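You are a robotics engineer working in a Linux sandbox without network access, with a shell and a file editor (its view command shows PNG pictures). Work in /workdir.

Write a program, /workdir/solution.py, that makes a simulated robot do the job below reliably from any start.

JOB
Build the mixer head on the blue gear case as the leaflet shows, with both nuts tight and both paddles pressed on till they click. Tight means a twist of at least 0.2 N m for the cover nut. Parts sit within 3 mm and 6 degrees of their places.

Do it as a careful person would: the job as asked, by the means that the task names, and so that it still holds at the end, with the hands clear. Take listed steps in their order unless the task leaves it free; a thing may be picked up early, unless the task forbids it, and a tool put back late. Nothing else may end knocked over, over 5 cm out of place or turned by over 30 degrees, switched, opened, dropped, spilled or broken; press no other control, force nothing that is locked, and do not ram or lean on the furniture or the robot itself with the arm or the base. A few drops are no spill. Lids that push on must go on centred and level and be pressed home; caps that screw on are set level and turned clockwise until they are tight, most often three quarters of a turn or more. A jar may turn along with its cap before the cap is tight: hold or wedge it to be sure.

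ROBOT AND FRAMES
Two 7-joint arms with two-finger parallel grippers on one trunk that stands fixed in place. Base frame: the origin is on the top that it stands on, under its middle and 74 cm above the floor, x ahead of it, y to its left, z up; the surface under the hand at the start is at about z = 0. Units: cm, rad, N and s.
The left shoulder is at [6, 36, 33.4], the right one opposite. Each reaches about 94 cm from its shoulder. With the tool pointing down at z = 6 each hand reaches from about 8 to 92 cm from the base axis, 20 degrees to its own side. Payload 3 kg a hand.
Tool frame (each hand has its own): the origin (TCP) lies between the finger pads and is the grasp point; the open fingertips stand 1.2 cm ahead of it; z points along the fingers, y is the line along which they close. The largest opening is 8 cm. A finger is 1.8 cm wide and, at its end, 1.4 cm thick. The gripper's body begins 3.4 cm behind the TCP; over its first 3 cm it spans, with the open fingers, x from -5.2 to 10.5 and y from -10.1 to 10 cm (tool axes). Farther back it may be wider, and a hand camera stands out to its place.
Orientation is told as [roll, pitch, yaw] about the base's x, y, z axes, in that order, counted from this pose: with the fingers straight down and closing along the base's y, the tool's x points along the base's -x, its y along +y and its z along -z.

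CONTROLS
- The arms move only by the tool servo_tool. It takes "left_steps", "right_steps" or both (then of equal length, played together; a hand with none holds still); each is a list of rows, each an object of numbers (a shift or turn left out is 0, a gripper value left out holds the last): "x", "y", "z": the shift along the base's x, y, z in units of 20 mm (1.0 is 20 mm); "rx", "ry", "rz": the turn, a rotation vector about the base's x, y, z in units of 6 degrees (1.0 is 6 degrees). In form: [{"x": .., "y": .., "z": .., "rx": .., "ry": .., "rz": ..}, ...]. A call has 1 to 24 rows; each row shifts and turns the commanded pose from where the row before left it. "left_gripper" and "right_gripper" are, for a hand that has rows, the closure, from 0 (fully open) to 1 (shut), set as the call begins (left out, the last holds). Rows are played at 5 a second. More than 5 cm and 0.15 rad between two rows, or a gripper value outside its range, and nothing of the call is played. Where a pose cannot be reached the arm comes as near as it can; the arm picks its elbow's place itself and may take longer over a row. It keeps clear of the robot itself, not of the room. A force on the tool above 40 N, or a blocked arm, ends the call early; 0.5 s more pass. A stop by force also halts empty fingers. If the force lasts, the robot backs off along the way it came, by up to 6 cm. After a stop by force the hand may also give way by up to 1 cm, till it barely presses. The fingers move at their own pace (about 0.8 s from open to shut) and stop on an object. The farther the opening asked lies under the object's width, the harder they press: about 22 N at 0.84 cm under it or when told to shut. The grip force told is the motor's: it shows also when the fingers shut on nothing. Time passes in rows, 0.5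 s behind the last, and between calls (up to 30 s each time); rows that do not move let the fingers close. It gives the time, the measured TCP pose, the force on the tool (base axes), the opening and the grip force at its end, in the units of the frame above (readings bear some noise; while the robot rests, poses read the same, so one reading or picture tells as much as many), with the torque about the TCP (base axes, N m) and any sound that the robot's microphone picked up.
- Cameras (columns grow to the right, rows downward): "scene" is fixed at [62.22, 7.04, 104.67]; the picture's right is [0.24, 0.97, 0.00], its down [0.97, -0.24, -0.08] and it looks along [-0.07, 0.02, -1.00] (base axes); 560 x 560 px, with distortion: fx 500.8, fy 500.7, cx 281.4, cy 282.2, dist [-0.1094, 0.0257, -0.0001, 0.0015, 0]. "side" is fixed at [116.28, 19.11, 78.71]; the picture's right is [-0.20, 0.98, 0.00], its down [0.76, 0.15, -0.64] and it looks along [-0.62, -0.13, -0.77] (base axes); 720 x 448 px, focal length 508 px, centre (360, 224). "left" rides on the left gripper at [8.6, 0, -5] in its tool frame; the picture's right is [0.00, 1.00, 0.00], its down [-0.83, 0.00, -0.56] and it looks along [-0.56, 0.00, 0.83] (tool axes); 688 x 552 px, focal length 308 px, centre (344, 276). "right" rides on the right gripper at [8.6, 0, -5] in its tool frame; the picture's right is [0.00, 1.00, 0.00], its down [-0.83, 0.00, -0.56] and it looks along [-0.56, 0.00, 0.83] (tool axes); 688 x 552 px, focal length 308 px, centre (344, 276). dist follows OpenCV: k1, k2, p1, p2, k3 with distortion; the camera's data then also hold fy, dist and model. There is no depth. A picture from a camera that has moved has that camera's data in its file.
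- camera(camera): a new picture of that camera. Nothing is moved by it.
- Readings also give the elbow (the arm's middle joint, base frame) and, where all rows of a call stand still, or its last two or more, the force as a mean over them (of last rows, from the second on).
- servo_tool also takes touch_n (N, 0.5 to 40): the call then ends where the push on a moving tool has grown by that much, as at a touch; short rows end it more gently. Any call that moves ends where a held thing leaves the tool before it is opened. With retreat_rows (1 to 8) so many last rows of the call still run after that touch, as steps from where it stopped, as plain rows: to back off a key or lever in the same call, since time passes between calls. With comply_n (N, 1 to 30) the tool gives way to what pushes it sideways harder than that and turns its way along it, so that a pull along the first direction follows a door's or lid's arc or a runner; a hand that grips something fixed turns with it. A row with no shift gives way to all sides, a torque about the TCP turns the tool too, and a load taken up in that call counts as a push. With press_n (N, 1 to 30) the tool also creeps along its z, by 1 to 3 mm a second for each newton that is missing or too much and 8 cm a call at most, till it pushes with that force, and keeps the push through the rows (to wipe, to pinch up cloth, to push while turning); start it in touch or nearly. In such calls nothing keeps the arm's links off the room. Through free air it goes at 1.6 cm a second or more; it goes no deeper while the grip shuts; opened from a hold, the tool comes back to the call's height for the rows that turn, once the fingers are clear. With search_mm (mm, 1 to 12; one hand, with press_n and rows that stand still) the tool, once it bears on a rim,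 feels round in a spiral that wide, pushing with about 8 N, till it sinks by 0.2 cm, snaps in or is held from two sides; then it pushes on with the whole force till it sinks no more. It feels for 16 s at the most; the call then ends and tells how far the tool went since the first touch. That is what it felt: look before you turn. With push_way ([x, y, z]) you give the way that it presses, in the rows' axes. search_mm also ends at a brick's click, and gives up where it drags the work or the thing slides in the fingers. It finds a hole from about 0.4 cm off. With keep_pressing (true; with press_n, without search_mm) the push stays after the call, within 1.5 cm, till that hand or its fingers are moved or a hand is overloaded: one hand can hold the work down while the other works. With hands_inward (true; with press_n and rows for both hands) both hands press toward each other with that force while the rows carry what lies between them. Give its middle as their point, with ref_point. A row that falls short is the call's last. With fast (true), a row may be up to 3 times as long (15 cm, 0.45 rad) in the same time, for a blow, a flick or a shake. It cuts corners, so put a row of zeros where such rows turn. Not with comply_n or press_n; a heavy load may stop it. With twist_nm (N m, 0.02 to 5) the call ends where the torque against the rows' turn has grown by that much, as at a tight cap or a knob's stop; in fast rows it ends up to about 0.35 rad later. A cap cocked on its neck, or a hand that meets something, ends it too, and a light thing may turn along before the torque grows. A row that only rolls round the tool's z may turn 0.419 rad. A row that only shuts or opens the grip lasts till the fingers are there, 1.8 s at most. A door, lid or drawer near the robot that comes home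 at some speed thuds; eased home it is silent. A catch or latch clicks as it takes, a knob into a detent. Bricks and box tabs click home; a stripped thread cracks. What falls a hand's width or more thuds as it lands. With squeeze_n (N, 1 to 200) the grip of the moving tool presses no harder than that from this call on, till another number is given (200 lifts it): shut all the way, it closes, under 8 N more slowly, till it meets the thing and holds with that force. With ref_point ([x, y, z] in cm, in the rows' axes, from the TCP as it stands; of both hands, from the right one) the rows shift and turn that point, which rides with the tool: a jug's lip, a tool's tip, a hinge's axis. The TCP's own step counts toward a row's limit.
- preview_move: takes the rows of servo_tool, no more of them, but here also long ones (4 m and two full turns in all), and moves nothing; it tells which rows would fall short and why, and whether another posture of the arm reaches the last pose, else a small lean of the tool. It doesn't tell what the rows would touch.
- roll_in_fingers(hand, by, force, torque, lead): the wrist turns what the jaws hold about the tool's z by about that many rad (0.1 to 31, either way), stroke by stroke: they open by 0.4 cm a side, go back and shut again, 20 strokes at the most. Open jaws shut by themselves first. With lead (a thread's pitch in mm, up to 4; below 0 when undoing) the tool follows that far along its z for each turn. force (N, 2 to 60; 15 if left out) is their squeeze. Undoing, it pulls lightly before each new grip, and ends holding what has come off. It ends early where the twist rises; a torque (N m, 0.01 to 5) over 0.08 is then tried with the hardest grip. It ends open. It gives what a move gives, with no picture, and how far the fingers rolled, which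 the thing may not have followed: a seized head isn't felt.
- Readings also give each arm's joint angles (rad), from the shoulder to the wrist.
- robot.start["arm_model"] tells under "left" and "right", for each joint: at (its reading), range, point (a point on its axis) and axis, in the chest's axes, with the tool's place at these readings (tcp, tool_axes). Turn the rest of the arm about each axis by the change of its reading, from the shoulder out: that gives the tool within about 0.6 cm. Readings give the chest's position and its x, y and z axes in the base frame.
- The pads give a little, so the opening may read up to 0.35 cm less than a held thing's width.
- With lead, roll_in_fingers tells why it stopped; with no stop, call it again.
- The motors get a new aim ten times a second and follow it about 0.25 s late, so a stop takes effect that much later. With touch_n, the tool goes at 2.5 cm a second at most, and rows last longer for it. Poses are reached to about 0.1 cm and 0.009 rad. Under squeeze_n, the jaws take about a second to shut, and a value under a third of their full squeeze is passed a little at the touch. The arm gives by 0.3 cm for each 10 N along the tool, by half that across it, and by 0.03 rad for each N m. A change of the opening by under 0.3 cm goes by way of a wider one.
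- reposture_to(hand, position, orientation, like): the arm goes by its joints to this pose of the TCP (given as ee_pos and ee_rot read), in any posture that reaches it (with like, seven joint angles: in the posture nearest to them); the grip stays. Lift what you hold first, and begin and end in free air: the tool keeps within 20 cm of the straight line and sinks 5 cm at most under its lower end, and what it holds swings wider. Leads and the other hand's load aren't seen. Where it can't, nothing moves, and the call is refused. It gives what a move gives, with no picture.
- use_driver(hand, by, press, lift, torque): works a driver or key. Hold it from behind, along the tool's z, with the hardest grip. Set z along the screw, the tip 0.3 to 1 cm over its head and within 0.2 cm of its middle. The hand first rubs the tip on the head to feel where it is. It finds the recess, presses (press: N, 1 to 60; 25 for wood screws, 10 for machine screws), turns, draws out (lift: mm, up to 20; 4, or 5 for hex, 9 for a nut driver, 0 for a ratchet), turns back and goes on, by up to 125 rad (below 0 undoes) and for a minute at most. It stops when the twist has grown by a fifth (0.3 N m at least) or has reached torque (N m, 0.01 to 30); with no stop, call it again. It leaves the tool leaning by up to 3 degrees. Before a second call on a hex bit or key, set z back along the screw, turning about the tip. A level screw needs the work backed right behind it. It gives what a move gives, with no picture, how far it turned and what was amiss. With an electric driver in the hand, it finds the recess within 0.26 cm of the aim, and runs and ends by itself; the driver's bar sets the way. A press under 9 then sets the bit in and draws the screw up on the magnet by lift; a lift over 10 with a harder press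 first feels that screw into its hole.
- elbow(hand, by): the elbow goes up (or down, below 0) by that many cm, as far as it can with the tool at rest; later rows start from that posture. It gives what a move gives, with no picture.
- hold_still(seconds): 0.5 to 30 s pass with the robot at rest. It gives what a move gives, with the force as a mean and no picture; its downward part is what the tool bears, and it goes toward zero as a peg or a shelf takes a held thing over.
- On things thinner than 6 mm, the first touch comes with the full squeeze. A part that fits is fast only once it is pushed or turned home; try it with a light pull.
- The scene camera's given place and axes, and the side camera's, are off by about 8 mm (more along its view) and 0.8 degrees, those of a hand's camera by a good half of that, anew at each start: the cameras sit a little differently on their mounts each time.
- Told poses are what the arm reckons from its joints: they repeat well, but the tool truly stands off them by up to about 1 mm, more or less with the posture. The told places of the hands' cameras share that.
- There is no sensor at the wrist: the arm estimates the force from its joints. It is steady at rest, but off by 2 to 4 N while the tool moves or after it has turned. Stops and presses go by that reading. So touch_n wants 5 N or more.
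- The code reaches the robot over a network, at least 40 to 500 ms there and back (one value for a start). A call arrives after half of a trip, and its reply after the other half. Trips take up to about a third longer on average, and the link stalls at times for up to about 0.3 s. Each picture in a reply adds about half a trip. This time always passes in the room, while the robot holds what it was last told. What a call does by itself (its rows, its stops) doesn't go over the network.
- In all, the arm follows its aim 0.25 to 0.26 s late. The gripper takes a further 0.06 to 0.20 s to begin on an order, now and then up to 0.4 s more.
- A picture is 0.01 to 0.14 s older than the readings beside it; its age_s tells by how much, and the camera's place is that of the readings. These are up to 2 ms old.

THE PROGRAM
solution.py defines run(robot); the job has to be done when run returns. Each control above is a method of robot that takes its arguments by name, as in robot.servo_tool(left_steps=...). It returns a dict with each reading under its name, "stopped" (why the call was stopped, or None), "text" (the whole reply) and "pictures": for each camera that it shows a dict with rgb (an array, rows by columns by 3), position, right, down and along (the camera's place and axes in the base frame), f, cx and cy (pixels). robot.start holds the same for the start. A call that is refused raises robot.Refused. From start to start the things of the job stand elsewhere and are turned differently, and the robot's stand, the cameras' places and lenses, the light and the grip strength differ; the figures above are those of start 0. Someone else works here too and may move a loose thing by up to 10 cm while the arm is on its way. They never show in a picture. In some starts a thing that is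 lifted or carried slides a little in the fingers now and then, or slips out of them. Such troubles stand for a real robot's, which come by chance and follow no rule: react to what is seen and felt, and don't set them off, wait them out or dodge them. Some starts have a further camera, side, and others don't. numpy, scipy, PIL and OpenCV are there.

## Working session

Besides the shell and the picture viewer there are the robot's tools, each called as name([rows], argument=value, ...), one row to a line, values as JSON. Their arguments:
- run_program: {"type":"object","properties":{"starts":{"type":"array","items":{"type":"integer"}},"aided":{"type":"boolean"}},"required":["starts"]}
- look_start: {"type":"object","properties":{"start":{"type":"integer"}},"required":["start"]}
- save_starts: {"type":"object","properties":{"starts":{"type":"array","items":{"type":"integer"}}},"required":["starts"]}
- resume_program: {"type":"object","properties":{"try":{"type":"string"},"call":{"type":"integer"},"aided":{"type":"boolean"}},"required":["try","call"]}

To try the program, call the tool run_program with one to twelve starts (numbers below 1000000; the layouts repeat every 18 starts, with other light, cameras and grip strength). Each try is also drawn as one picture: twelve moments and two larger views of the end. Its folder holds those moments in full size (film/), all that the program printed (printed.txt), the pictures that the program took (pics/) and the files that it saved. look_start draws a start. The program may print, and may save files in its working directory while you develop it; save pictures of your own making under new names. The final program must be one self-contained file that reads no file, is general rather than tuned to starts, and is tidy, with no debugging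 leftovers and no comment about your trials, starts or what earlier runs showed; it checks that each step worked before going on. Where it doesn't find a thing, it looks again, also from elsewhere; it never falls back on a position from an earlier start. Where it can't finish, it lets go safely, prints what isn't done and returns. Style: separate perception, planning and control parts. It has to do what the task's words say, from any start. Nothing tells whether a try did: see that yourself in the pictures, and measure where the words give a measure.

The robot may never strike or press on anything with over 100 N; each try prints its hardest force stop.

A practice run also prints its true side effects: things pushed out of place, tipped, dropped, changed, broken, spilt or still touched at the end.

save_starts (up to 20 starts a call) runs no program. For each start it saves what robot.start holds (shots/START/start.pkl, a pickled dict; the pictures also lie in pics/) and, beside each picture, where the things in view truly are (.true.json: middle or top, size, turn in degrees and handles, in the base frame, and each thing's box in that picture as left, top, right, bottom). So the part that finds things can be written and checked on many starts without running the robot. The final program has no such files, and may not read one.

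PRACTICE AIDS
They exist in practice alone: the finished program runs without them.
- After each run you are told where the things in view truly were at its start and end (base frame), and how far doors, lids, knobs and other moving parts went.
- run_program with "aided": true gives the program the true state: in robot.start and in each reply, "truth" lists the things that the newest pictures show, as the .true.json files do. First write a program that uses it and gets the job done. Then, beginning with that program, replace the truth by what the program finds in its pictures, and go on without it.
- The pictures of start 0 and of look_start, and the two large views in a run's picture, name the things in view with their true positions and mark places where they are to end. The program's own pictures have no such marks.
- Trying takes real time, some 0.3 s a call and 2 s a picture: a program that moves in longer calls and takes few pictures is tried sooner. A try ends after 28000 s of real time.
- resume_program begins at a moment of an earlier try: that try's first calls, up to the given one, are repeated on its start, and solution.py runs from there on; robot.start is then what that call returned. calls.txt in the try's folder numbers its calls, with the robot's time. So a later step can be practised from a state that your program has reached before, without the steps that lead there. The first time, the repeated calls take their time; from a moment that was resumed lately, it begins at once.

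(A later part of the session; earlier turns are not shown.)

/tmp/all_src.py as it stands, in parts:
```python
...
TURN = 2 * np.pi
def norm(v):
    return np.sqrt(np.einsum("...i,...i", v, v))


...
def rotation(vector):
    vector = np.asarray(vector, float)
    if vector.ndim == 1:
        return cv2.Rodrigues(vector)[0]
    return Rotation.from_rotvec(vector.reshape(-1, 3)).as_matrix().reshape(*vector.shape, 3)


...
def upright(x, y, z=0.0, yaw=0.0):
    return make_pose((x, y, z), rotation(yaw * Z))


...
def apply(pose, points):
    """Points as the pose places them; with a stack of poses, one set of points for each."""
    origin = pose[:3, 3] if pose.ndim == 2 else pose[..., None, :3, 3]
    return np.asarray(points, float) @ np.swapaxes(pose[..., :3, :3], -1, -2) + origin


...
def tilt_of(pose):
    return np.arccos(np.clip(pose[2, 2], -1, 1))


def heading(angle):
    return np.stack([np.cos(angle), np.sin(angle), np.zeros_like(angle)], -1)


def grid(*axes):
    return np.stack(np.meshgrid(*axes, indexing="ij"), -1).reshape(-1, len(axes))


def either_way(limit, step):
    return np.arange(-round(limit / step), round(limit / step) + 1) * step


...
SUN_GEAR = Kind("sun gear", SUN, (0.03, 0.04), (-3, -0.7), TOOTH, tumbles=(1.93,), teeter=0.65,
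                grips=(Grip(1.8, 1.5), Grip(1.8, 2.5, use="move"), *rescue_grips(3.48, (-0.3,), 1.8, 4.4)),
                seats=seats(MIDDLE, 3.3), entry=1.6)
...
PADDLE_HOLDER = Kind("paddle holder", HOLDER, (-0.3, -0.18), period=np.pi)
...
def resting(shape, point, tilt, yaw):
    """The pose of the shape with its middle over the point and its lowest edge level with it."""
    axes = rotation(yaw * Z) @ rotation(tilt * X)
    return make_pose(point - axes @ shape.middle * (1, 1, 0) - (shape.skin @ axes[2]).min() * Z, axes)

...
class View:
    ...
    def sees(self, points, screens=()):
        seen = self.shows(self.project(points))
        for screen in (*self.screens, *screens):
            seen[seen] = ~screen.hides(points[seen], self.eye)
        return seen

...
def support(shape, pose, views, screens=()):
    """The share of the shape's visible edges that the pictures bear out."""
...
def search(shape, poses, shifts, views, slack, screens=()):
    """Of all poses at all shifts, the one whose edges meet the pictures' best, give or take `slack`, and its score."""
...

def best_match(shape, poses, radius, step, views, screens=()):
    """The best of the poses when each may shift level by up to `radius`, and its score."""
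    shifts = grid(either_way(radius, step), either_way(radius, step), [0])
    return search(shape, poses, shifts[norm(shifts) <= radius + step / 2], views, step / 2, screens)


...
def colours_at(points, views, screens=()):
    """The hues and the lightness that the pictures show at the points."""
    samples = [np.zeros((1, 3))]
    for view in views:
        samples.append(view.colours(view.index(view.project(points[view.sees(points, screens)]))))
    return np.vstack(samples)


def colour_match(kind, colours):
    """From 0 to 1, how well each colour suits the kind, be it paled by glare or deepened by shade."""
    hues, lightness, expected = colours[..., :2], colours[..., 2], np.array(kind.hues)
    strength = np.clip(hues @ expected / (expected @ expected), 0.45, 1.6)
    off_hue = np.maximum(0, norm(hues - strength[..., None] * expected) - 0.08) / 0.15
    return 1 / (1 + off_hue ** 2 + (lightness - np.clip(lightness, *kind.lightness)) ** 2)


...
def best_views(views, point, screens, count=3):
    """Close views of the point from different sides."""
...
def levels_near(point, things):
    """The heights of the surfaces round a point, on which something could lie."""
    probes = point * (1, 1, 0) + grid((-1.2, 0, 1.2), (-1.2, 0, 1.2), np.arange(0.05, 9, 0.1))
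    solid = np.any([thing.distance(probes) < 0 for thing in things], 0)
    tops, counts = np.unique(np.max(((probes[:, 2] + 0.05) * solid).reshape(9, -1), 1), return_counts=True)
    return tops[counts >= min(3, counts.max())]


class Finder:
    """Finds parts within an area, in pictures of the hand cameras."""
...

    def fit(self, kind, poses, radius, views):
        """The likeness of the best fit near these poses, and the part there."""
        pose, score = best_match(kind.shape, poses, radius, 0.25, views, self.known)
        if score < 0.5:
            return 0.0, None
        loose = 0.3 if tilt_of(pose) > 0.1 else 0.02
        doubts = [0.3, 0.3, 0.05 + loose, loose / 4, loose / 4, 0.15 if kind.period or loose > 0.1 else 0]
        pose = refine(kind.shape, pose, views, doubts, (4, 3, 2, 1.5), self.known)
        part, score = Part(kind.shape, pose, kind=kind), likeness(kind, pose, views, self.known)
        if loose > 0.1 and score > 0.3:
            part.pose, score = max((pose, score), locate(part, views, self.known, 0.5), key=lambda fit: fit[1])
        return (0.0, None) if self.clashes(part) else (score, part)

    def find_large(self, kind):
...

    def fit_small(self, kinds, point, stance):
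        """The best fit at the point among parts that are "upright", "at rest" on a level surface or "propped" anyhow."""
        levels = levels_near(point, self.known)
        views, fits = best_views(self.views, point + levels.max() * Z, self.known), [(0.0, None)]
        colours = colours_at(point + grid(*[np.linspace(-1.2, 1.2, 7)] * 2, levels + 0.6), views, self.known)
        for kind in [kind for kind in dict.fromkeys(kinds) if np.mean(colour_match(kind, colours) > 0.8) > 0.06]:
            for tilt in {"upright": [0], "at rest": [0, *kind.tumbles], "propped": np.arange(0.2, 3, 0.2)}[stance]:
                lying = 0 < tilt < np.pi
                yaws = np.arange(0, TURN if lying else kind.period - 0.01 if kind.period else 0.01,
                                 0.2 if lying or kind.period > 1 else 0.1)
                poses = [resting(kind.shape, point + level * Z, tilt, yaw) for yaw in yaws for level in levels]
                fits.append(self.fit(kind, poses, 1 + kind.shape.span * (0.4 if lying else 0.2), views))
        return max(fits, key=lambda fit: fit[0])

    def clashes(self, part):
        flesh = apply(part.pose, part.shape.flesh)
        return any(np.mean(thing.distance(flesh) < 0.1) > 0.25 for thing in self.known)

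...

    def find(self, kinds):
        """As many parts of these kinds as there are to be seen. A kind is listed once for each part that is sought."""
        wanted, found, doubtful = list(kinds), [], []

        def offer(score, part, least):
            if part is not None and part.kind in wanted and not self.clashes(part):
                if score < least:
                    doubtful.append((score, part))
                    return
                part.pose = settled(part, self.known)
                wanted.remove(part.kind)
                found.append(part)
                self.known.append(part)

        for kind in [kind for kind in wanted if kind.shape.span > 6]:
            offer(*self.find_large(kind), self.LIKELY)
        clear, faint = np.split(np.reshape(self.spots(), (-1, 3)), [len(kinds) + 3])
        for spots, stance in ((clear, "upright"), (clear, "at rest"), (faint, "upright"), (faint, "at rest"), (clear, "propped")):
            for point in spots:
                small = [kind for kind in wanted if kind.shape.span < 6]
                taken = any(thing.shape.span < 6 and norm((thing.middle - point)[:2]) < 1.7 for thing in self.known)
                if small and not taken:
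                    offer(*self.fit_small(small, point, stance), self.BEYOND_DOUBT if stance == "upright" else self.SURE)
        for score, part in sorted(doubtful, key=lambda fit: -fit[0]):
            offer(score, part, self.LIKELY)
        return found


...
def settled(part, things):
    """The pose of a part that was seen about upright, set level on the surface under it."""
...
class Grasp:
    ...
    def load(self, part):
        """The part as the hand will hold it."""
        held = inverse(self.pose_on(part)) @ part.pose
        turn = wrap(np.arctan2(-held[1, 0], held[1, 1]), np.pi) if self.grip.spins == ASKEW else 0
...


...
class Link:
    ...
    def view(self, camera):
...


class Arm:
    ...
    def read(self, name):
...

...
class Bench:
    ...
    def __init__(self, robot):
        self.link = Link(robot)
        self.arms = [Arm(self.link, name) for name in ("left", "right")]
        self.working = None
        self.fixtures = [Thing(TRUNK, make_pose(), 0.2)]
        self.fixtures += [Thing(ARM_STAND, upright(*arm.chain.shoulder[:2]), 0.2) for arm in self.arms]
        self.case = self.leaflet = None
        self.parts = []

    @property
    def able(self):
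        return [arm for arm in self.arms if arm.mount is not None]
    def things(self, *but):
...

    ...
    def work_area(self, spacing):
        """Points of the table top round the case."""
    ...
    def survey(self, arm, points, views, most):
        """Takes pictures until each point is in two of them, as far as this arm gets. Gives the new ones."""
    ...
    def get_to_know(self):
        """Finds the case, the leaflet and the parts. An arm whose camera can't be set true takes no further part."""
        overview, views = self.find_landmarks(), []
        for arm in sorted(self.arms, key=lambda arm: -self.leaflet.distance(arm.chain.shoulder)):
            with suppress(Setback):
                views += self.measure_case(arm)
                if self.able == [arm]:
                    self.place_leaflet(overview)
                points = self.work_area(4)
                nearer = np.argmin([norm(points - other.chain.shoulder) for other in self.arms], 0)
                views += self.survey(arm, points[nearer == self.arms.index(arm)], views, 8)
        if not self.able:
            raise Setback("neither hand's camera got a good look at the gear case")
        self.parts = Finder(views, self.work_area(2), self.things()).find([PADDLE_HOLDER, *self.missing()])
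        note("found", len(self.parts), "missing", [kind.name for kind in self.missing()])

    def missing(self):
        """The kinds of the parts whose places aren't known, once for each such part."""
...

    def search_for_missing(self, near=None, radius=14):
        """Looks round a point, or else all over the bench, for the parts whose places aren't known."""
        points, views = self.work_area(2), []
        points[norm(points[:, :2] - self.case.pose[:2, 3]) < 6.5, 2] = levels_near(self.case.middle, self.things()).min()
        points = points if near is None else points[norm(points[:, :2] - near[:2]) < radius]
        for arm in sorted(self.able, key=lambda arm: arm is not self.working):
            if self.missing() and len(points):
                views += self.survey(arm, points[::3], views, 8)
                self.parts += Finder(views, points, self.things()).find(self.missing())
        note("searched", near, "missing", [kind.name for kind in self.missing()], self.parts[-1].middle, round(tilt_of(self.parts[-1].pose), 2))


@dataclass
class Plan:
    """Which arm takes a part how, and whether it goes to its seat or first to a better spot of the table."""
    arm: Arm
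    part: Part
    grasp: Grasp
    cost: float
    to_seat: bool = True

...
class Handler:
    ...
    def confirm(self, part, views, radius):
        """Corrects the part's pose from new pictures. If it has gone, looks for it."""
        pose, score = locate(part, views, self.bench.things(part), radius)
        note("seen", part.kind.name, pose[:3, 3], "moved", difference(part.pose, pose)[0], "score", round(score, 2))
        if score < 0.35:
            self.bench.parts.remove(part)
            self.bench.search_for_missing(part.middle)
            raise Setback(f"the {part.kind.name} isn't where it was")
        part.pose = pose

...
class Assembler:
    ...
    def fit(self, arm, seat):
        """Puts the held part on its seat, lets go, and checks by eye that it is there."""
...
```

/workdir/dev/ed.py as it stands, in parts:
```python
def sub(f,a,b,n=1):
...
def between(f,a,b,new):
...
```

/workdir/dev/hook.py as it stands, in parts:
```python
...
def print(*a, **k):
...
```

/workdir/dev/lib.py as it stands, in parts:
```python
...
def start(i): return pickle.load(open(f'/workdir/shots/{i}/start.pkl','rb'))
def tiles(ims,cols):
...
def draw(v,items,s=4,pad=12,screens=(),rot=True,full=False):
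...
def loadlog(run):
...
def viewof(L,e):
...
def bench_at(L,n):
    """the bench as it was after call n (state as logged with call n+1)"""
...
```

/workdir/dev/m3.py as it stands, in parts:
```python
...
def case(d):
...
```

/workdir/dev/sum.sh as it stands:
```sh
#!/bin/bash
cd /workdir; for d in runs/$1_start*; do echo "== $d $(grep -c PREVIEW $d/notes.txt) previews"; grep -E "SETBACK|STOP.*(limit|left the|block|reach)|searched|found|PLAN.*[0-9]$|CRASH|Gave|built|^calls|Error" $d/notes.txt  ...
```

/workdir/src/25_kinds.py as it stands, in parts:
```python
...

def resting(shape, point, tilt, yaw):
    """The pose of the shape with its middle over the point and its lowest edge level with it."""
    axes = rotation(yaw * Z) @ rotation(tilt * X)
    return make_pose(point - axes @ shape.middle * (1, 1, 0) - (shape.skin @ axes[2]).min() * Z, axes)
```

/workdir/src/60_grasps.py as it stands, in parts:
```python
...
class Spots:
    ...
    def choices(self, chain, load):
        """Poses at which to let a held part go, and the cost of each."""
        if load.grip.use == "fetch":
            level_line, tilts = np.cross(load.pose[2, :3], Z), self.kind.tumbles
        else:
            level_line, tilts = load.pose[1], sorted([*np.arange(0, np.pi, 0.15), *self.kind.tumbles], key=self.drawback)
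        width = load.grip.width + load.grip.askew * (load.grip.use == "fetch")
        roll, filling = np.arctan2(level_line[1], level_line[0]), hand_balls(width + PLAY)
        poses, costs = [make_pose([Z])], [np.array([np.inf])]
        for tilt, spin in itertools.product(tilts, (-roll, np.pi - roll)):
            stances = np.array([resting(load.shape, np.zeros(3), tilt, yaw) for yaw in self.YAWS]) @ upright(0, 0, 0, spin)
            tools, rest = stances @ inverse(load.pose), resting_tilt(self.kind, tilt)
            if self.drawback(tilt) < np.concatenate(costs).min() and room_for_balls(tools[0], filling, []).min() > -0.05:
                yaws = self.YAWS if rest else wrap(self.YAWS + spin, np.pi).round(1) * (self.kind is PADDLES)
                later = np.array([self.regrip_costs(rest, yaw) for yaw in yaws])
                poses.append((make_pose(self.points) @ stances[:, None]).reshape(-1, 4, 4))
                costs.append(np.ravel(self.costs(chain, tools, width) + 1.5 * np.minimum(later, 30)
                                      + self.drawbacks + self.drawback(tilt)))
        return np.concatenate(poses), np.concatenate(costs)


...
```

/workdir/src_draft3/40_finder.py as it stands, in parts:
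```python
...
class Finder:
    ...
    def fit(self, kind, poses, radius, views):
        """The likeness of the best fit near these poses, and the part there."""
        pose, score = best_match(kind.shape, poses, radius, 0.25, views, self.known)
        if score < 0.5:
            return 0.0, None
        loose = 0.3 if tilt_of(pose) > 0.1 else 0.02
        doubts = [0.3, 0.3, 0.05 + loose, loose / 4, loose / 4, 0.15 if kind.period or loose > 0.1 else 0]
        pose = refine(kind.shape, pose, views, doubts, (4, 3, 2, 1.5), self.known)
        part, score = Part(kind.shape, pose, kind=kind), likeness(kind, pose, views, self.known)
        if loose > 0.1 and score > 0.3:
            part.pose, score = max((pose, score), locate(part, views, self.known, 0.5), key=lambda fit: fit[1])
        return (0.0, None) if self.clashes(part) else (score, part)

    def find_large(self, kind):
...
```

```bash
cd /workdir && cat src/55_routes.py dev/hook.py; sed -n 1,114p src/20_models.py
```

```text
AMPLE_ROOM = 3.0
ARM_BERTH = 1.0
LOAD_BERTH = 0.95       # room for a carried part to slide in


def room_beside(centres, radii, things):
    """How far each ball stays from the things, as far as that matters."""
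    radii = np.broadcast_to(radii, centres.shape[:-1])
    room = np.full(radii.shape, AMPLE_ROOM)
    squares = np.einsum("...i,...i", centres, centres)
    for thing in things:
        middle, span = thing.middle, thing.shape.span + thing.berth + AMPLE_ROOM
        near = squares - 2 * centres @ middle + middle @ middle < (span + radii) ** 2
        if near.any():
            room[near] = np.minimum(room[near], thing.distance(centres[near]) - radii[near] - thing.berth)
    return room


def room_for(centres, radii, things):
    """How far each ball stays from the things and from the table."""
    return np.minimum(room_beside(centres, radii, things), centres[..., 2] - radii)


def room_for_balls(poses, filling, things):
    return room_for(apply(poses, filling[:, :3]), filling[:, 3], things)


def hand_balls(opening, load=None):
    """Balls that fill the hand and what it holds."""
    held = [] if load is None else [np.insert(apply(load.pose, load.shape.skin), 3, LOAD_BERTH, 1)]
    return np.vstack([finger_balls(opening), HAND_BALLS, *held])


def effort(steps):
    """A length for steps between places that counts turning too."""
    return norm(steps * (1, 1, 1, 20, 20, 12))


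def resampled(corners, count):
    lengths = np.concatenate([[0], np.cumsum(effort(np.diff(corners, axis=0)) + 1e-9)])
    return np.column_stack([np.interp(np.linspace(0, lengths[-1], count), lengths, column) for column in corners.T])


def usual_postures(chain, places):
    """The postures at these places with the elbow up, and whether the arm reaches them."""
    bearings = chain.bearing(places)
    starts = np.zeros((len(places), 6))
    starts[:, :3] = chain.shoulder + 50 * heading(bearings) - 8 * Z
    starts[:, 5] = bearings + chain.middle_yaw
    guesses = np.tile([0, 0, 0, 2.3, 0, 0.85, chain.limits[:, 6].mean()], (len(places), 1))
    guesses[:, 0] = bearings * np.sign(chain.axes[0, 2])
    postures, reached = chain.follow(guesses, tool_pose(np.linspace(starts, places, 8, axis=1)))
    return postures[:, -1], reached


def awkwardness(chain, places, filling, things):
    """A cost for how cramped and strained hand and arm are at each place; infinite where they can't be there."""
    centres, radii = apply(tool_pose(places), filling[:, :3]), filling[:, 3]
    beside = room_beside(centres, radii, things)
    room = np.minimum(beside, centres[..., 2] - radii)
    costs = 6 * np.mean(np.maximum(0, 1.5 - beside[:, radii < 1]) ** 2, 1) + np.maximum(0, 2.5 - room[:, radii >= 1].min(1)) ** 2
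    costs += np.maximum(0, 23 - norm((places[:, :3] - chain.shoulder * (1, -1, 1))[:, :2]))
    costs[np.any(room < np.minimum(0.2 * radii, 0.4), 1)] = np.inf
    free = np.isfinite(costs)
    if free.any():
        postures, reached = usual_postures(chain, places[free])
        for_arm = room_for(chain.link_centres(postures), chain.balls[:, 3] + ARM_BERTH, things).min(1)
        leeway = np.minimum(postures - chain.limits[0], chain.limits[1] - postures) / (1, 1, 1, 0.5, 1, 1, 2)
        strain = np.sum(np.maximum(0, 0.3 - leeway) ** 2, 1) * 60 + np.maximum(0, 1.1 - postures[:, 3]) ** 2 * 25
        costs[free] += np.where(reached & (for_arm > 0), strain + np.maximum(0, 1.5 - for_arm) ** 2, np.inf)
    return costs


def plain_routes(start, goal):
    """Routes by two corners: straight, level before they climb, or up, across and down."""
    routes = [[start, start, goal, goal]]
    for height in (0, 4, 7, 9.5, 12, 15, 20, 26, 33, 42):
        routes.append([start, *[np.r_[end[:2], max(end[2], height), end[3:]] for end in (start, goal)], goal])
    for before in (9, 12, 16, 22, 30):
        share = max(0, 1 - before / max(norm(goal[:2] - start[:2]), 1))
        middle = start[:2] + share * (goal[:2] - start[:2])
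        routes.append([start, np.r_[middle, start[2], goal[3:]], np.r_[middle, goal[2:]], goal])
    return np.array(routes)


def roundabout_routes(start, goal, dice, count=120):
    shares = np.sort(dice.choice([0, 0, 0.3, 0.7, 1, 1], (count, 2, 2)), 1).repeat(3, 2)
    corners = start + shares * (goal - start)
    corners[..., :2] += dice.normal(0, 1, (count, 2, 2)) * dice.choice([0, 6, 14], (count, 2, 1))
    corners[..., 2] += dice.exponential(8, (count, 2))
    return np.array([[start, *pair, goal] for pair in corners])


def arm_gets_through(chain, posture, paths, onward, things):
    """For each path of places, whether the arm can follow it and go on through the `onward` places."""
    tail = np.tile(resampled(np.array([paths[0, -1], paths[0, -1], *onward]), 6), (len(paths), 1, 1))
    postures, kept = chain.follow(posture, tool_pose(np.concatenate([paths, tail], 1)))
    room = room_for(chain.link_centres(postures), chain.balls[:, 3] + ARM_BERTH, things)
    return kept & np.all(room > np.minimum(room[:, :1] - 0.1, 0), (1, 2))


def find_routes(chain, posture, start, goal, filling, things, onward=()):
    """Yields routes that are clear for the hand, and for the arm if its posture is given; short and low ones first."""
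    dice = np.random.default_rng(0)
    at_ends = room_for_balls(tool_pose([start, goal]), filling, things).min(0)
    for attempt in range(4):
        routes = roundabout_routes(start, goal, dice) if attempt else plain_routes(start, goal)
        paths = np.array([resampled(route, 60) for route in routes])
        room = room_for_balls(tool_pose(paths), filling, things)
        clear = np.all(room > np.minimum(at_ends - 0.1, 0.9), (1, 2))
        if not clear.any():
            continue
        routes, paths, room = routes[clear], paths[clear], room[clear]
        kept = np.ones(len(paths), bool) if posture is None else arm_gets_through(chain, posture, paths, onward, things)
        costs = effort(np.diff(routes, axis=1)).sum(1) + 3 * paths[..., 2].mean(1) - 2 * room.min(2).mean(1)
        yield from routes[kept][np.argsort(costs[kept])][:3]


def viewing_place(point, distance, yaw, angle=0.45):
    """The place of the upright tool whose camera has the point that far off, at that angle from straight down."""
    sight = CAMERA + distance * np.array([-np.sin(angle), 0, np.cos(angle)])
    return np.r_[point - rotation(yaw * Z) @ TOOL_DOWN @ sight, 0, 0, yaw]


def in_good_view(pose, points, things):
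    """Which points the camera sees well with the tool at that pose."""
    x, y, z = (apply(inverse(pose), points) - CAMERA).T
    seen = (x < 0.03 * z) & (x > -1.05 * z) & (np.abs(y) < 0.85 * np.hypot(x, z)) & (x * x + y * y + z * z < 42 ** 2)
    for thing in things:
        seen[seen] = ~thing.hides(points[seen], apply(pose, CAMERA))
    return seen


def plan_survey(chain, start, points, wanted, things, most):
    """Places from which to see each of the points as often as wanted."""
    places = grid(np.arange(5, 90, 9), np.arange(-54, 55, 9), (20, 28), [0], [0], (-2.3, -0.8, 0.8, 2.3))
    places = places[cKDTree(points[:, :2]).query(places[:, :2])[0] < 12]
    places[:, 5] += chain.bearing(places) + chain.middle_yaw
    places = places[awkwardness(chain, places, hand_balls(FULL_OPENING), things) < 0.3]
    seen = np.array([in_good_view(pose, points, things) for pose in tool_pose(places)]).reshape(-1, len(points))
    wanted, chosen, ordered = wanted.copy(), [], [start]
    while len(places) and len(chosen) < most:
        gains = seen @ np.maximum(wanted, 0)
        for place in chosen:
            gains[norm(apply(tool_pose(places), [CAMERA])[:, 0] - apply(tool_pose(place), CAMERA)) < 10] = 0
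        if gains.max() < 0.015 * len(points):
            break
        chosen.append(places[gains.argmax()])
        wanted -= seen[gains.argmax()]
    while chosen:
        ordered.append(chosen.pop(effort(np.array(chosen) - ordered[-1]).argmin()))
    return ordered[1:]


# ---- development hook
import pickle, time, traceback, resource
np.set_printoptions(suppress=True, precision=2, linewidth=200)
LOG = []
OUT = open('log.seq', 'wb')
_call = Link.call
def state_of(b):
    return dict(case=b.case and b.case.pose.copy(), parts=[(p.kind.name, p.pose.copy(), p.fitted) for p in b.parts],
                loads={a.name: a.load and (a.load.kind.name, a.load.pose.copy()) for a in b.arms},
                aims={a.name: a.aim for a in b.arms}, mounts={a.name: a.mount for a in b.able},
                shifts={a.name: a.camera_shift for a in b.arms}, leaflet=b.leaflet and b.leaflet.pose)
def _logged(self, control, **k):
    t = time.time()
    o = _call(self, control, **k)
    r = {a: b for a, b in self.readings.items() if a not in ('pictures', 'arm_model', 'truth')}
    pics = {c: {**p, 'rgb': cv2.imencode('.png', p['rgb'])[1]} for c, p in (o.get('pictures') or {}).items()}
    LOG.append((r['clock'], time.time() - t))
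    pickle.dump(dict(control=control, args=k, readings=r, pictures=pics, truth=o.get('truth'),
                     where=[f.name for f in traceback.extract_stack()[-12:-1]], state=state_of(BENCH[0]) if BENCH else None), OUT)
    OUT.flush()
    if control == 'preview_move' and 'every row' not in o['text']: print('   #%d PREVIEW' % len(LOG), o['text'][18:100])
    lines = [l[:150] for l in o['text'].split('\n') if 'heard' in l or 'out of reach' in l or 'leant' in l]
    stop = o.get('stopped') or ''
    if stop and 'as much as was asked' not in stop and 'amount asked' not in stop or lines:
        print('   #%d' % len(LOG), 'STOP', stop[:110], lines)
    return o
Link.call = _logged
_run = run
def run(robot):
    t = time.time()
    pickle.dump(dict(robot.start), OUT)
    try: _run(robot)
    except Exception: print('CRASH', traceback.format_exc()[-1500:])
    print('calls', len(LOG), 'clock', LOG[-1][0], 'real %.0f' % (time.time() - t), 'in calls %.0f' % sum(l[1] for l in LOG), 'cpu %.0f' % time.process_time(), 'MB', resource.getrusage(0).ru_maxrss // 1000)
BENCH = []
def note(*a):
    if isinstance(a[0], Bench): BENCH.append(a[0]); return
    print('#%d %.0fs' % (len(LOG), LOG[-1][0]), *a, flush=True)
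import builtins
PRINTED = open('notes.txt', 'w')
def print(*a, **k):
    builtins.print(*a, file=PRINTED, flush=True)
    if not str(a[0]).lstrip().startswith('#'): builtins.print(*a)

# ======================================================================================================================
# Models of the parts and of the robot. A part's origin is the middle of its foot; its z axis points up when it is fitted.
# ======================================================================================================================

TEETH = 16
PITCH = 0.125
PINS = [(3.2, 0.0), (-3.2, 0.0)]
STUDS = [(0.0, 4.4), (0.0, -4.4)]


def disc(x, y, radius):
    return np.array([x, y]) + radius * heading(np.linspace(0, TURN, 96, endpoint=False))[:, :2]


def post(radius, low, high, chamfer=0.0, at=(0, 0)):
    shoulder = [(radius, high - chamfer)] if chamfer else []
    return Lathe([(0, low), (radius, low), *shoulder, (radius - chamfer, high), (0, high)], at)


def tube(inner, outer, low, high):
    return Lathe([(inner, low), (outer, low), (outer, high), (inner, high)])


def block(x0, x1, y0, y1, z0, z1):
    return Prism([rectangle(x0, y0, x1, y1)], z0, z1)


def gear_wheel(height):
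    return Prism([toothed(TEETH, [(1.36, 0.146), (1.58, 0.138), (1.76, 0.042)])], 0, height)


CASE = Shape(
    Lathe([(0, 2), (6.58, 2), (6.58, 4.2), (5.92, 4.2), (5.89, 5), (5.5, 5), (5.5, 4.2), (5.5, 3), (0, 3)]),
    *[post(0.4, 3, 4.4, 0.08, at) for at in PINS], *[post(0.4, 3, 6.8, 0.1, at) for at in STUDS],
    block(-0.41, 0.41, -0.41, 0.41, 3.28, 4.88), post(1.09, 3, 3.28))
PLATE = Shape(block(-7.97, 7.97, -7.46, 7.46, 0, 0.76),
              *[post(0.63, 0.76, 1.36, at=at) for at in itertools.product((-6.8, 6.8), (-6.3, 6.3))])
PLATED_CASE = Shape(*CASE.solids, *PLATE.solids)
HOLDER = Shape(block(-3, 3, -6.5, 6.5, 0, 1.2), *[post(0.75, 1.2, 2.4, at=(0, y)) for y in (-3.5, 3.5)])
BUSH = Shape(Lathe([(0.43, 0), (1.07, 0), (1.07, 0.32), (0.68, 0.32), (0.68, 1.51), (0.43, 1.51)]))
SUN = Shape(gear_wheel(1.25), post(0.9, 1.25, 3.7, 0.15))
PLANET = Shape(gear_wheel(1.3), post(1.1, 1.3, 1.54), post(0.8, 1.54, 5.5, 0.15))
RING = Shape(Lathe([(5.98, 0), (6.59, 0), (6.59, 0.79), (6.13, 0.79), (5.98, 0.65)]))
COVER = Shape(
    Prism([disc(0, 0, 6.58), disc(0, 0, 0.96), *[disc(*at, 1.0) for at in PINS], *[disc(*at, 0.6) for at in STUDS]],
          0, 0.84),
    *[Lathe([(0.86, 0.1), (1.05, 0.1), (1.0, 0.84), (0.86, 0.69)], at) for at in PINS],
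    *[Lathe([(0.46, 0.1), (0.65, 0.1), (0.6, 0.84), (0.46, 0.69)], at) for at in STUDS], tube(0.96, 1.38, 0.84, 2.24))
NUT = Shape(tube(0.44, 1.17, 0.64, 1.8), tube(0.44, 0.85, 0, 0.64))
SEAL = Shape(Lathe([(0.82, 0.15), (0.95, 0), (1.15, 0), (1.25, 0.12), (1.25, 0.9), (0.82, 0.88)]))
PADDLE = Shape(post(1.13, 0, 2.24, 0.11),
               Prism([rectangle(-2.29, 2.24, 2.29, 7.22, 0.53), rectangle(-1.6, 2.87, 1.6, 6.46, 0.38)], -0.29, 0.29,
                     np.column_stack([X, Z, Y])))

BOARD = Shape(Prism([[(-9.65, 0), (5.75, 26.5), (5.9, 26.4), (-9.45, 0)]], -21, 21, np.column_stack([Y, Z, X])))
LEAFLET = Shape(Prism([[(-9.65, 0), (5.8, 26.6), (9.65, 0)]], -21, 21, np.column_stack([Y, Z, X])))

TRUNK = Shape(post(5.1, 0, 5.5), post(3.7, 5.5, 8.3), block(-13, 7, -3, 3, 8.3, 10.6), post(2.0, 10.6, 70, at=(-1, 0)))
ARM_STAND = Shape(Lathe([(0, 0), (7.6, 0), (6.2, 14), (6.2, 20), (11, 26), (11, 38), (0, 41)]),
                  Prism([[(4, 6.5), (0, 9.5), (-15.5, 7), (-15.5, -7), (0, -9.5), (4, -6.5)]], 0, 2),
                  block(-13, 0, -6.8, 6.8, 0, 14))
FINGER_TIP = 1.2
FINGER_HALF_WIDTH = 0.9
FULL_OPENING = 8.0
CAMERA = np.array([8.6, 0, -5])


def balls(radius, xs, ys, zs):
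    return grid(xs, ys, zs, [radius])


def finger_balls(opening):
    """Balls (x, y, z, radius in the tool frame) that fill both fingers."""
    finger = np.vstack([balls(0.35, (-0.6, 0, 0.6), (0.35, 1.1), (0.85, 0.3, -0.3, -0.9)),
                        balls(0.6, (-0.4, 0.4), (0.6, 1.4), (-1.5,)), balls(0.7, (-0.4, 0.4), (0.7, 1.9), (-2.2, -3))])
    finger[:, 1] += opening / 2
    return np.vstack([finger, finger * (1, -1, 1, 1)])


HAND_BALLS = np.vstack([
    balls(1.3, (-1.1, 0, 1.1), np.linspace(-9, 9, 15), (-4.6,)), balls(2.9, (0,), np.linspace(-7.5, 7.5, 7), (-8,)),
    balls(1.3, (-4.1,), (-0.6, 0.6), (-5.9, -7.6)), balls(2.3, (9.2,), (0,), (-6.7,)), balls(1.3, (4, 6.3), (0,), (-8.7,)),
    balls(3.0, (0,), (6,), (-13.5,)), balls(4.7, (0,), (0,), (-14, -17.5, -21, -25))])


@lru_cache
def fingers(opening):
    """Both fingers as a shape in the tool frame."""
    side = np.array([(0, 1.15), (1.5, 1.15), (1.6, -0.8), (2.7, -2.2), (2.7, -4.5), (0, -4.5)]) + (opening / 2, 0)
    return Shape(*[Prism([side * (sign, 1)], -0.95, 0.95, np.column_stack([Y, Z, X])) for sign in (1, -1)])


@dataclass(eq=False)
class Thing:
    """A shape at a pose. The arms keep `berth` more distance from it than from other things."""
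    shape: Shape
    pose: np.ndarray
    berth: float = 0.0

    @property
    def middle(self):
        return apply(self.pose, self.shape.middle)

    def distance(self, points):
        return self.shape.distance(apply(inverse(self.pose), points))

    def hides(self, points, eye):
        rays, offset = unit(points - eye), self.middle - eye
        hidden = offset @ offset - (rays @ offset) ** 2 < self.shape.span ** 2
        if hidden.any():
            to_shape = inverse(self.pose)
            hidden[hidden] = self.shape.hides(apply(to_shape, points[hidden]), apply(to_shape, eye))
        return hidden
```

```bash
cd /workdir && cat dev/ed.py && cat > /tmp/e1.py <<'EOF'
exec(open('/workdir/dev/ed.py').read())
sub('25','''def resting(shape, point, tilt, yaw):
    """The pose of the shape with its middle over the point and its lowest edge level with it."""
    axes = rotation(yaw * Z) @ rotation(tilt * X)
''','''def resting(shape, point, tilt, yaw, spin=0.0):
    """The pose of the shape with its middle over the point and its lowest edge level with it."""
    axes = rotation(yaw * Z) @ rotation(tilt * X) @ rotation(spin * Z)
''')
sub('60','''np.array([resting(load.shape, np.zeros(3), tilt, yaw) for yaw in self.YAWS]) @ upright(0, 0, 0, spin)''',
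 '''np.array([resting(load.shape, np.zeros(3), tilt, yaw, spin) for yaw in self.YAWS])''')
sub('55','''    for before in (9, 12, 16, 22, 30):
        share = max(0, 1 - before / max(norm(goal[:2] - start[:2]), 1))
        middle = start[:2] + share * (goal[:2] - start[:2])
''','''    way = goal[:2] - start[:2]
    for before, aside in itertools.product((9, 12, 16, 22, 30), (0, -0.5, 0.5, -1, 1)):
        middle = goal[:2] - min(before, norm(way)) * heading(np.arctan2(way[1], way[0]) + aside * 9 / before)[:2]
''')
EOF
python /tmp/e1.py; sed -n 1,200p src/30_edges.py | grep -n "def \|\"\"\"" | head -60
```

```text
def sub(f,a,b,n=1):
    import glob
    f=glob.glob(f'/workdir/src/{f}*.py')[0]; s=open(f).read(); assert s.count(a)==n,(f,a,s.count(a)); open(f,'w').write(s.replace(a,b))
def between(f,a,b,new):
    import glob
    f=glob.glob(f'/workdir/src/{f}*.py')[0]; s=open(f).read(); i=s.index(a); j=s.index(b,i+1) if b else len(s); open(f,'w').write(s[:i]+new+s[j:])
8:    """The visible edges of a shape in one view: points and tangents on the shape, pixels and normals in the picture."""
16:    """A picture, freed of distortion, with the pose of its camera."""
19:    def __init__(self, picture):
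34:    def eye(self):
38:    def tones(self):
39:        """The colours on a scale on which edges in the dark count about as much as edges in the light."""
43:    def blurred(self):
47:    def table_colour(self):
53:    def colours(self, index):
54:        """How much red and blue outweigh green, and the lightness: logarithms, counted from those of the table."""
58:    def busy(self):
59:        """From 0 where the picture is plain to 1 on clear edges."""
62:    def gradients(self):
66:    def faint(self):
67:        """The contrast of an edge that just stands out from the grain."""
72:    def responses(self, slack):
73:        """For each edge direction, a map from 0 to 255 of how clearly such an edge passes within `slack` pixels."""
86:    def direction(self, normals):
89:    def to_pixels(self, in_camera):
92:    def project(self, points):
95:    def on_level(self, pixels, height):
96:        """Where the rays through these pixels meet the level plane at that height."""
101:    def index(self, pixels):
105:    def cover(self, centres, radii):
106:        """Blanks out what these balls hide."""
113:    def shows(self, pixels):
116:    def sees(self, points, screens=()):
122:    def outline(self, shape, in_camera, spacing=2.0, screens=()):
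123:        """The shape's edges, `spacing` pixels apart, as far as the screening things leave them in sight."""
132:    def nearest_edges(self, outline, reach):
133:        """For each point of the outline, the offset along its normal of the likeliest edge, and how clear that is."""
152:def adjust(terms, doubts, reaches, start=None):
153:    """Finds the parameters that lay model edges on picture edges.
157:    """
181:def refine(shape, pose, views, doubts, reaches=(5, 3, 2, 1.5, 1.5), screens=(), frame=None):
182:    """Improves a pose by shifts along and turns about the axes of `frame` (the base's, at the shape, by default)."""
186:    def placer(before):
193:def support(shape, pose, views, screens=()):
194:    """The share of the shape's visible edges that the pictures bear out."""
```

```bash
cd /workdir && bash dev/sum.sh 024 | cut -c1-150 | awk '/==/{p=($0~/start16|start17/)} p' | head -70
```

```text
== runs/024_start16 0 previews
#87 131s found 14 missing []
#118 190s SETBACK injected drop
#130 204s searched [51.38  9.78  7.81] missing [] [51.04 11.8   0.76] 0.0
#166 269s SETBACK injected drop
#187 317s searched [56.    2.08  9.41] missing ['sun gear'] [52.82  2.06  3.75] 0.0
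#241 431s searched None missing ['sun gear'] [52.82  2.06  3.75] 0.0
#241 431s SETBACK no sun gear was found that a hand can take
#294 551s searched None missing ['sun gear'] [52.82  2.06  3.75] 0.0
#294 551s SETBACK no sun gear was found that a hand can take
#347 674s searched None missing ['sun gear'] [52.82  2.06  3.75] 0.0
#347 674s SETBACK no sun gear was found that a hand can take
#400 790s searched None missing ['sun gear'] [52.82  2.06  3.75] 0.0
#400 790s SETBACK no sun gear was found that a hand can take
#453 916s searched None missing ['sun gear'] [52.82  2.06  3.75] 0.0
#453 916s SETBACK no sun gear was found that a hand can take
#506 1036s searched None missing ['sun gear'] [52.82  2.06  3.75] 0.0
#506 1036s SETBACK no sun gear was found that a hand can take
#559 1160s searched None missing ['sun gear'] [52.82  2.06  3.75] 0.0
#559 1160s SETBACK no sun gear was found that a hand can take
#612 1282s searched None missing ['sun gear'] [52.82  2.06  3.75] 0.0
#612 1282s SETBACK no sun gear was found that a hand can take
#665 1409s searched None missing ['sun gear'] [52.82  2.06  3.75] 0.0
#665 1409s SETBACK no sun gear was found that a hand can take
#718 1533s searched None missing ['sun gear'] [52.82  2.06  3.75] 0.0
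#718 1533s SETBACK no sun gear was found that a hand can take
#771 1661s searched None missing ['sun gear'] [52.82  2.06  3.75] 0.0
#771 1661s SETBACK no sun gear was found that a hand can take
#824 1781s searched None missing ['sun gear'] [52.82  2.06  3.75] 0.0
#824 1781s SETBACK no sun gear was found that a hand can take
#877 1899s searched None missing ['sun gear'] [52.82  2.06  3.75] 0.0
#877 1899s SETBACK no sun gear was found that a hand can take
Gave up: no sun gear was found that a hand can take. Not fitted: sun gear, planet gear, planet gear, sealing ring, gear cover, cover nut, cover nut, s
calls 880 clock 1934.1 real 2541 in calls 1440 cpu 901 MB 523
== runs/024_start17 0 previews
#88 138s found 14 missing []
#103 175s SETBACK injected drop
#114 186s searched [78.15  9.21  7.87] missing [] [78.84  9.63  0.76] 0.0
#150 242s PLAN sun gear [88.27  5.83  1.85] left yaw 2.75 lean 0.61 cost 6.0 0.0
#180 299s SETBACK injected drop
#189 312s searched [63.5   1.57  9.29] missing [] [69.46  6.38  1.85] 0.0
#247 412s PLAN sealing ring [87.25 -8.37  0.4 ] right yaw 2.36 lean 0.44 cost 2.9 0.0
#278 462s SETBACK injected drop
#289 476s searched [83.05 -6.09  8.28] missing [] [82.93 -6.12  0.4 ] 0.0
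#320 525s SETBACK injected drop
#329 537s searched [44.88 -6.97 10.27] missing [] [40.98 -8.22  1.12] 0.0
#531 935s SETBACK injected drop
#545 951s searched [53.89  1.21 11.49] missing [] [49.02  2.76  0.45] 0.0
#563 978s PLAN shaft seal [14.71  6.48  0.45] right yaw 3.34 lean -0.26 cost 4.1 0.0
#630 1102s SETBACK injected drop
#641 1114s searched [55.89 -2.02 12.56] missing [] [64.78  4.02  1.9 ] 1.59
#641 1114s PLAN mixing paddle [64.78  4.02  1.9 ] left yaw -1.56 lean -0.35 cost 34.9 1.59
#653 1161s searched [64.78  4.02  1.9 ] missing [] [67.61  0.71  3.62] 0.26
#653 1161s SETBACK the mixing paddle isn't where it was
#653 1161s PLAN mixing paddle [67.61  0.71  3.62] left yaw -1.57 lean -0.35 cost 4.8 0.26
#670 1245s searched [67.61  0.71  3.62] missing ['mixing paddle'] [62.27 -2.05 10.81] 0.0
#670 1245s SETBACK the mixing paddle isn't where it was
#694 1308s searched None missing [] [ 76.46 -36.73   3.61] 0.0
#694 1308s SETBACK no mixing paddle was found that a hand can take
#719 1357s searched None missing [] [ 43.4  -19.37   2.97] 2.41
#719 1357s PLAN mixing paddle [ 43.4  -19.37   2.97] right yaw 1.52 lean 0.35 cost 39.0 2.41
#730 1410s searched [ 43.4  -19.37   2.97] missing [] [ 56.51 -20.62   3.28] 2.63
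#730 1410s SETBACK the mixing paddle isn't where it was
#730 1410s PLAN mixing paddle [ 56.51 -20.62   3.28] right yaw 1.54 lean 0.52 cost 57.4 2.63
#743 1468s searched [ 56.51 -20.62   3.28] missing ['mixing paddle'] [62.27 -2.05 10.81] 0.0
#743 1468s SETBACK the mixing paddle isn't where it was
#768 1522s searched None missing [] [ 59.35 -19.81   3.4 ] 0.74
#768 1522s PLAN mixing paddle [ 59.35 -19.81   3.4 ] left yaw -1.61 lean 0.00 cost 4.9 0.74
#779 1566s searched [ 58.15 -20.05   3.4 ] missing [] [ 43.88 -20.27   3.34] 2.77
#779 1566s SETBACK the mixing paddle isn't where it was
```

```bash
cd /workdir && cat > /tmp/e2.py <<'EOF'
exec(open('/workdir/dev/ed.py').read())
sub('35','''def best_match(shape, poses, radius, step, views, screens=()):
    """The best of the poses when each may shift level by up to `radius`, and its score."""
    shifts = grid(either_way(radius, step), either_way(radius, step), [0])
    return search(shape, poses, shifts[norm(shifts) <= radius + step / 2], views, step / 2, screens)
''','''def best_match(shape, poses, radius, step, views, screens=(), rise=0.0):
    """The best of the poses when each may shift level by up to `radius` and upward by up to `rise`, and its score."""
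    shifts = grid(either_way(radius, step), either_way(radius, step), np.arange(0, rise + 0.01, 1.5 * step))
    return search(shape, poses, shifts[norm(shifts[:, :2]) <= radius + step / 2], views, step / 2, screens)
''')
sub('40','''    def fit(self, kind, poses, radius, views):
        """The likeness of the best fit near these poses, and the part there."""
        pose, score = best_match(kind.shape, poses, radius, 0.25, views, self.known)
''','''    def fit(self, kind, poses, radius, views, rise=0.0):
        """The likeness of the best fit near these poses, and the part there."""
        pose, score = best_match(kind.shape, poses, radius, 0.25, views, self.known, rise)
''')
between('40','    def fit_small(','    def clashes','''    def fit_small(self, kinds, point, stance):
        """The best fit at the point among parts that are "upright", "at rest" on a level surface or "propped" anyhow."""
        levels, fits = levels_near(point, self.known), [(0.0, None)]
        views = best_views(self.views, point + levels.max() * Z, self.known, 4 if stance == "propped" else 3)
        colours = colours_at(point + grid(*[np.linspace(-1.2, 1.2, 7)] * 2, levels + 0.6), views, self.known)
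        for kind in [kind for kind in dict.fromkeys(kinds) if np.mean(colour_match(kind, colours) > 0.8) > 0.06]:
            tilts = {"upright": [0], "at rest": [0, *kind.tumbles], "propped": np.linspace(0, np.pi, 17)}[stance]
            spins = np.arange(0, np.pi, TURN / 8) if stance == "propped" and kind.period > 1 else [0]
            for tilt in tilts:
                lying = 0 < tilt < np.pi
                turns = grid(np.arange(0, TURN, 0.2), spins) if lying else grid(np.arange(0, kind.period + 0.01, 0.1), [0])
                poses = [resting(kind.shape, point + level * Z, tilt, *turn) for turn in turns for level in levels]
                rise = 3.5 * (stance == "propped" and levels.max() > 2)
                fits.append(self.fit(kind, poses, 1 + kind.shape.span * (0.4 if lying else 0.2), views, rise))
        return max(fits, key=lambda fit: fit[0])

''')
between('40','    def find(self, kinds)',None,'''    def find(self, kinds, nooks=None, refuted=()):
        """As many parts of these kinds as there are to be seen. A kind is listed once for each part that is sought.

        With `nooks`, points where a part is easily missed, the search is thorough and takes doubtful finds too,
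        the less readily the more often a find was `refuted` there.
        """
        wanted, found, doubtful = list(kinds), [], []

        def offer(score, part, least):
            if part is not None and part.kind in wanted and not self.clashes(part):
                if score < least:
                    doubtful.append((score - 0.08 * sum(norm(part.middle - point) < 3 for point in refuted), part))
                    return
                part.pose = settled(part, self.known)
                wanted.remove(part.kind)
                found.append(part)
                self.known.append(part)

        for kind in [kind for kind in wanted if kind.shape.span > 6]:
            offer(*self.find_large(kind), self.LIKELY)
        clear, faint = np.split(np.reshape(self.spots(), (-1, 3)), [len(kinds) + 3])
        rounds = [(clear, "upright"), (clear, "at rest"), (faint, "upright"), (faint, "at rest")]
        for spots, stance in rounds + [(clear[:2] if nooks is None else [*clear, *nooks], "propped")]:
            for point in spots:
                small = [kind for kind in wanted if kind.shape.span < 6]
                taken = any(thing.shape.span < 6 and norm((thing.middle - point)[:2]) < 1.7 for thing in self.known)
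                if small and (stance == "propped" or not taken):
                    score, part = self.fit_small(small, point, stance)
                    note("   ", stance, point, round(score, 2), part and part.middle, part and round(tilt_of(part.pose), 2))
                    offer(score - 0.1 * (stance == "propped"), part, self.BEYOND_DOUBT if stance == "upright" else self.SURE)
        for score, part in sorted(doubtful, key=lambda fit: -fit[0]):
            offer(score, part, self.SURE if nooks is None else self.LIKELY)
        return found
''')
sub('80','''        self.parts = []

''','''        self.parts = []
        self.refuted = []

''')
sub('80','''.find([PADDLE_HOLDER, *self.missing()])''','''.find([PADDLE_HOLDER, *self.missing()], nooks=[])''')
between('80','    def search_for_missing',None,'''    def search_for_missing(self, near=None, radius=14):
        """Looks round a point, or else thoroughly all over the bench, for the parts whose places aren't known."""
        points, views = self.work_area(2), []
        points[norm(points[:, :2] - self.case.pose[:2, 3]) < 6.5, 2] = levels_near(self.case.middle, self.things()).min()
        points = points if near is None else points[norm(points[:, :2] - near[:2]) < radius]
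        on_case = apply(self.case.pose, grid((-3.5, 0, 3.5), (-4, 0, 4), [0]))
        arms = sorted(self.able, key=lambda arm: arm is not self.working)
        for arm in arms:
            if self.missing() and len(points):
                views += self.survey(arm, points[::3], views, 8)
                nooks = on_case if near is None and arm is arms[-1] else None
                self.parts += Finder(views, points, self.things()).find(self.missing(), nooks, self.refuted)
        note("searched", near, "missing", [kind.name for kind in self.missing()], self.parts[-1].middle, round(tilt_of(self.parts[-1].pose), 2))

    def lose(self, part):
        """Forgets where a part was thought to be, and looks for it round there."""
        self.parts.remove(part)
        self.refuted.append(part.middle)
        self.search_for_missing(part.middle)
''')
sub('85','''            self.bench.parts.remove(part)
            self.bench.search_for_missing(part.middle)
''','''            self.bench.lose(part)
''')
sub('90','''            bench.parts.remove(part)
            bench.search_for_missing(part.middle)
''','''            bench.lose(part)
''')
EOF
python /tmp/e2.py; cat > dev/t10.py <<'EOF'
exec(open('/workdir/dev/lib.py').read())
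# t10.py RUN call ... : replay whole-bench search, verbose
def note(*a):
    if a[0]!='   ' or a[3]>0.3: print(*a,flush=True)
for run,n in zip(sys.argv[1::2],map(int,sys.argv[2::2])):
    L=loadlog(run); b=bench_at(L,n-1); a=n
    while 'search_for_missing' in L['log'][a-1]['where']: a-=1
    V=[viewof(L,e) for e in L['log'][max(a,n-54):n] if e['pictures']]; print(len(V),'views', [k.name for k in b.missing()])
    del L
    Q=[V,[]]; b.survey=lambda *a: Q.pop(0)
    t=time.time(); n0=len(b.parts); b.search_for_missing(); print(run,'search %.0fs'%(time.time()-t),[k.name for k in b.missing()])
    for p in b.parts[n0:]:
        cv2.imwrite('/tmp/o_%s.png'%run,tiles([draw(v,[(p.shape,p.pose)],300,screens=b.things(p)) for v in best_views(V,p.middle,b.things(p),4)],4))
EOF
(timeout 560 python dev/t10.py 024_start16 241 > /tmp/a.txt 2>&1 &) ; timeout 560 python dev/t10.py 024_start17 694; sleep 5; cat /tmp/a.txt
```

```text
11 views ['mixing paddle']
    upright [ 77.47 -38.23   0.  ] 0.51 [ 76.46 -36.73   3.61] 0.0
    upright [64.97 -2.98  0.  ] 0.31 [62.84 -3.02  9.41] 0.0
    at rest [ 77.47 -38.23   0.  ] 0.51 [ 76.46 -36.73   3.61] 0.0
searched None missing [] [ 76.46 -36.73   3.61] 0.0
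024_start17 search 20s []
```

```bash
cd /workdir && sleep 200; cat /tmp/a.txt; ls runs/024_start17; tail -c 1500 runs/024_start17/printed.txt
```

```text
16 views ['sun gear']
    propped [56.   -1.96  0.  ] 0.41 [55.64 -1.71  7.72] 0.54
calls.txt
film
film.png
log.seq
notes.txt
pics
printed.txt
solution.py
Gave up: the mixing paddle isn't where it was. Not fitted: mixing paddle.
calls 902 clock 1988.7 real 2571 in calls 1775 cpu 667 MB 541
```

View /tmp/o_024_start17.png

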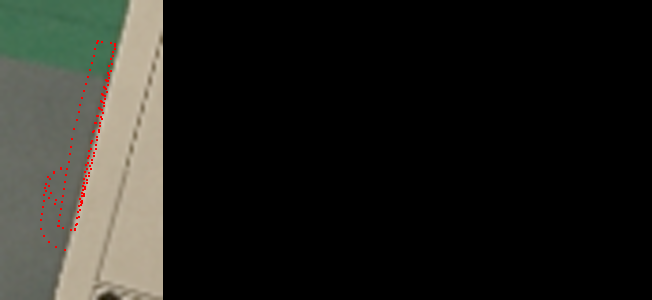

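```bash
cd /workdir && cat > /tmp/e3.py <<'EOF'
exec(open('/workdir/dev/ed.py').read())
sub('40','''        return (0.0, None) if self.clashes(part) else (score, part)
''','''        witnesses = sum(view.sees(apply(part.pose, kind.shape.flesh), self.known).mean() > 0.3 for view in views)
        return (0.0, None) if self.clashes(part) else (score * (1 if witnesses > 1 else 0.7), part)
''')
EOF
python /tmp/e3.py; cat /tmp/a.txt; timeout 560 python dev/t10.py 024_start17 694; cat /tmp/a.txt
```

```text
16 views ['sun gear']
    propped [56.   -1.96  0.  ] 0.41 [55.64 -1.71  7.72] 0.54
11 views ['mixing paddle']
    upright [ 77.47 -38.23   0.  ] 0.36 [ 76.46 -36.73   3.61] 0.0
    upright [64.97 -2.98  0.  ] 0.31 [62.84 -3.02  9.41] 0.0
    at rest [ 77.47 -38.23   0.  ] 0.36 [ 76.46 -36.73   3.61] 0.0
    at rest [64.97 -2.98  0.  ] 0.31 [62.84 -3.02  9.41] 0.0
    propped [35.47  1.02  0.  ] 0.59 [34.61  1.47  2.42] 1.56
searched None missing [] [34.61  1.47  2.42] 1.56
024_start17 search 71s []
16 views ['sun gear']
    propped [56.   -1.96  0.  ] 0.41 [55.64 -1.71  7.72] 0.54
searched None missing ['sun gear'] [52.82  2.06  3.75] 0.0
024_start16 search 256s ['sun gear']
```

```bash
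cd /workdir && cat > /tmp/s1.py <<'EOF'
exec(open('/workdir/dev/lib.py').read())
run,n='024_start16',241
L=loadlog(run); b=bench_at(L,n-1); a=n
V=[viewof(L,e) for e in L['log'][n-54:n] if e['pictures']]
print([t for v in V for t in v.truth if t['name']=='sun gear'][:1])
del L
F=Finder(V,b.work_area(2),b.things())
t=time.time(); s,p=F.fit_small([SUN_GEAR],np.array([56,-1.96,0]),'propped'); print(s,p.middle,tilt_of(p.pose),time.time()-t)
W=best_views(V,p.middle,b.things(p),4)
print(support(p.shape,p.pose,W,b.things()),np.median(colours_at(apply(p.pose,p.shape.flesh),W,b.things()),0))
cv2.imwrite('/tmp/o.png',tiles([draw(v,[(p.shape,p.pose)],300,screens=b.things(p)) for v in W],4))
EOF
python /tmp/s1.py
```

```text
[{'name': 'sun gear', 'centre': [55.6, -1.7, 7.7], 'size': [3.5, 3.5, 3.6], 'yaw': -11.0, 'tilt': 32, 'foot_top_z': [4.8, 10.6]}]
0.4133620630247082 [55.64 -1.71  7.72] 0.544019015895728 29.272006034851074
0.42968212726676613 [ 0.03  0.07 -1.43]
```

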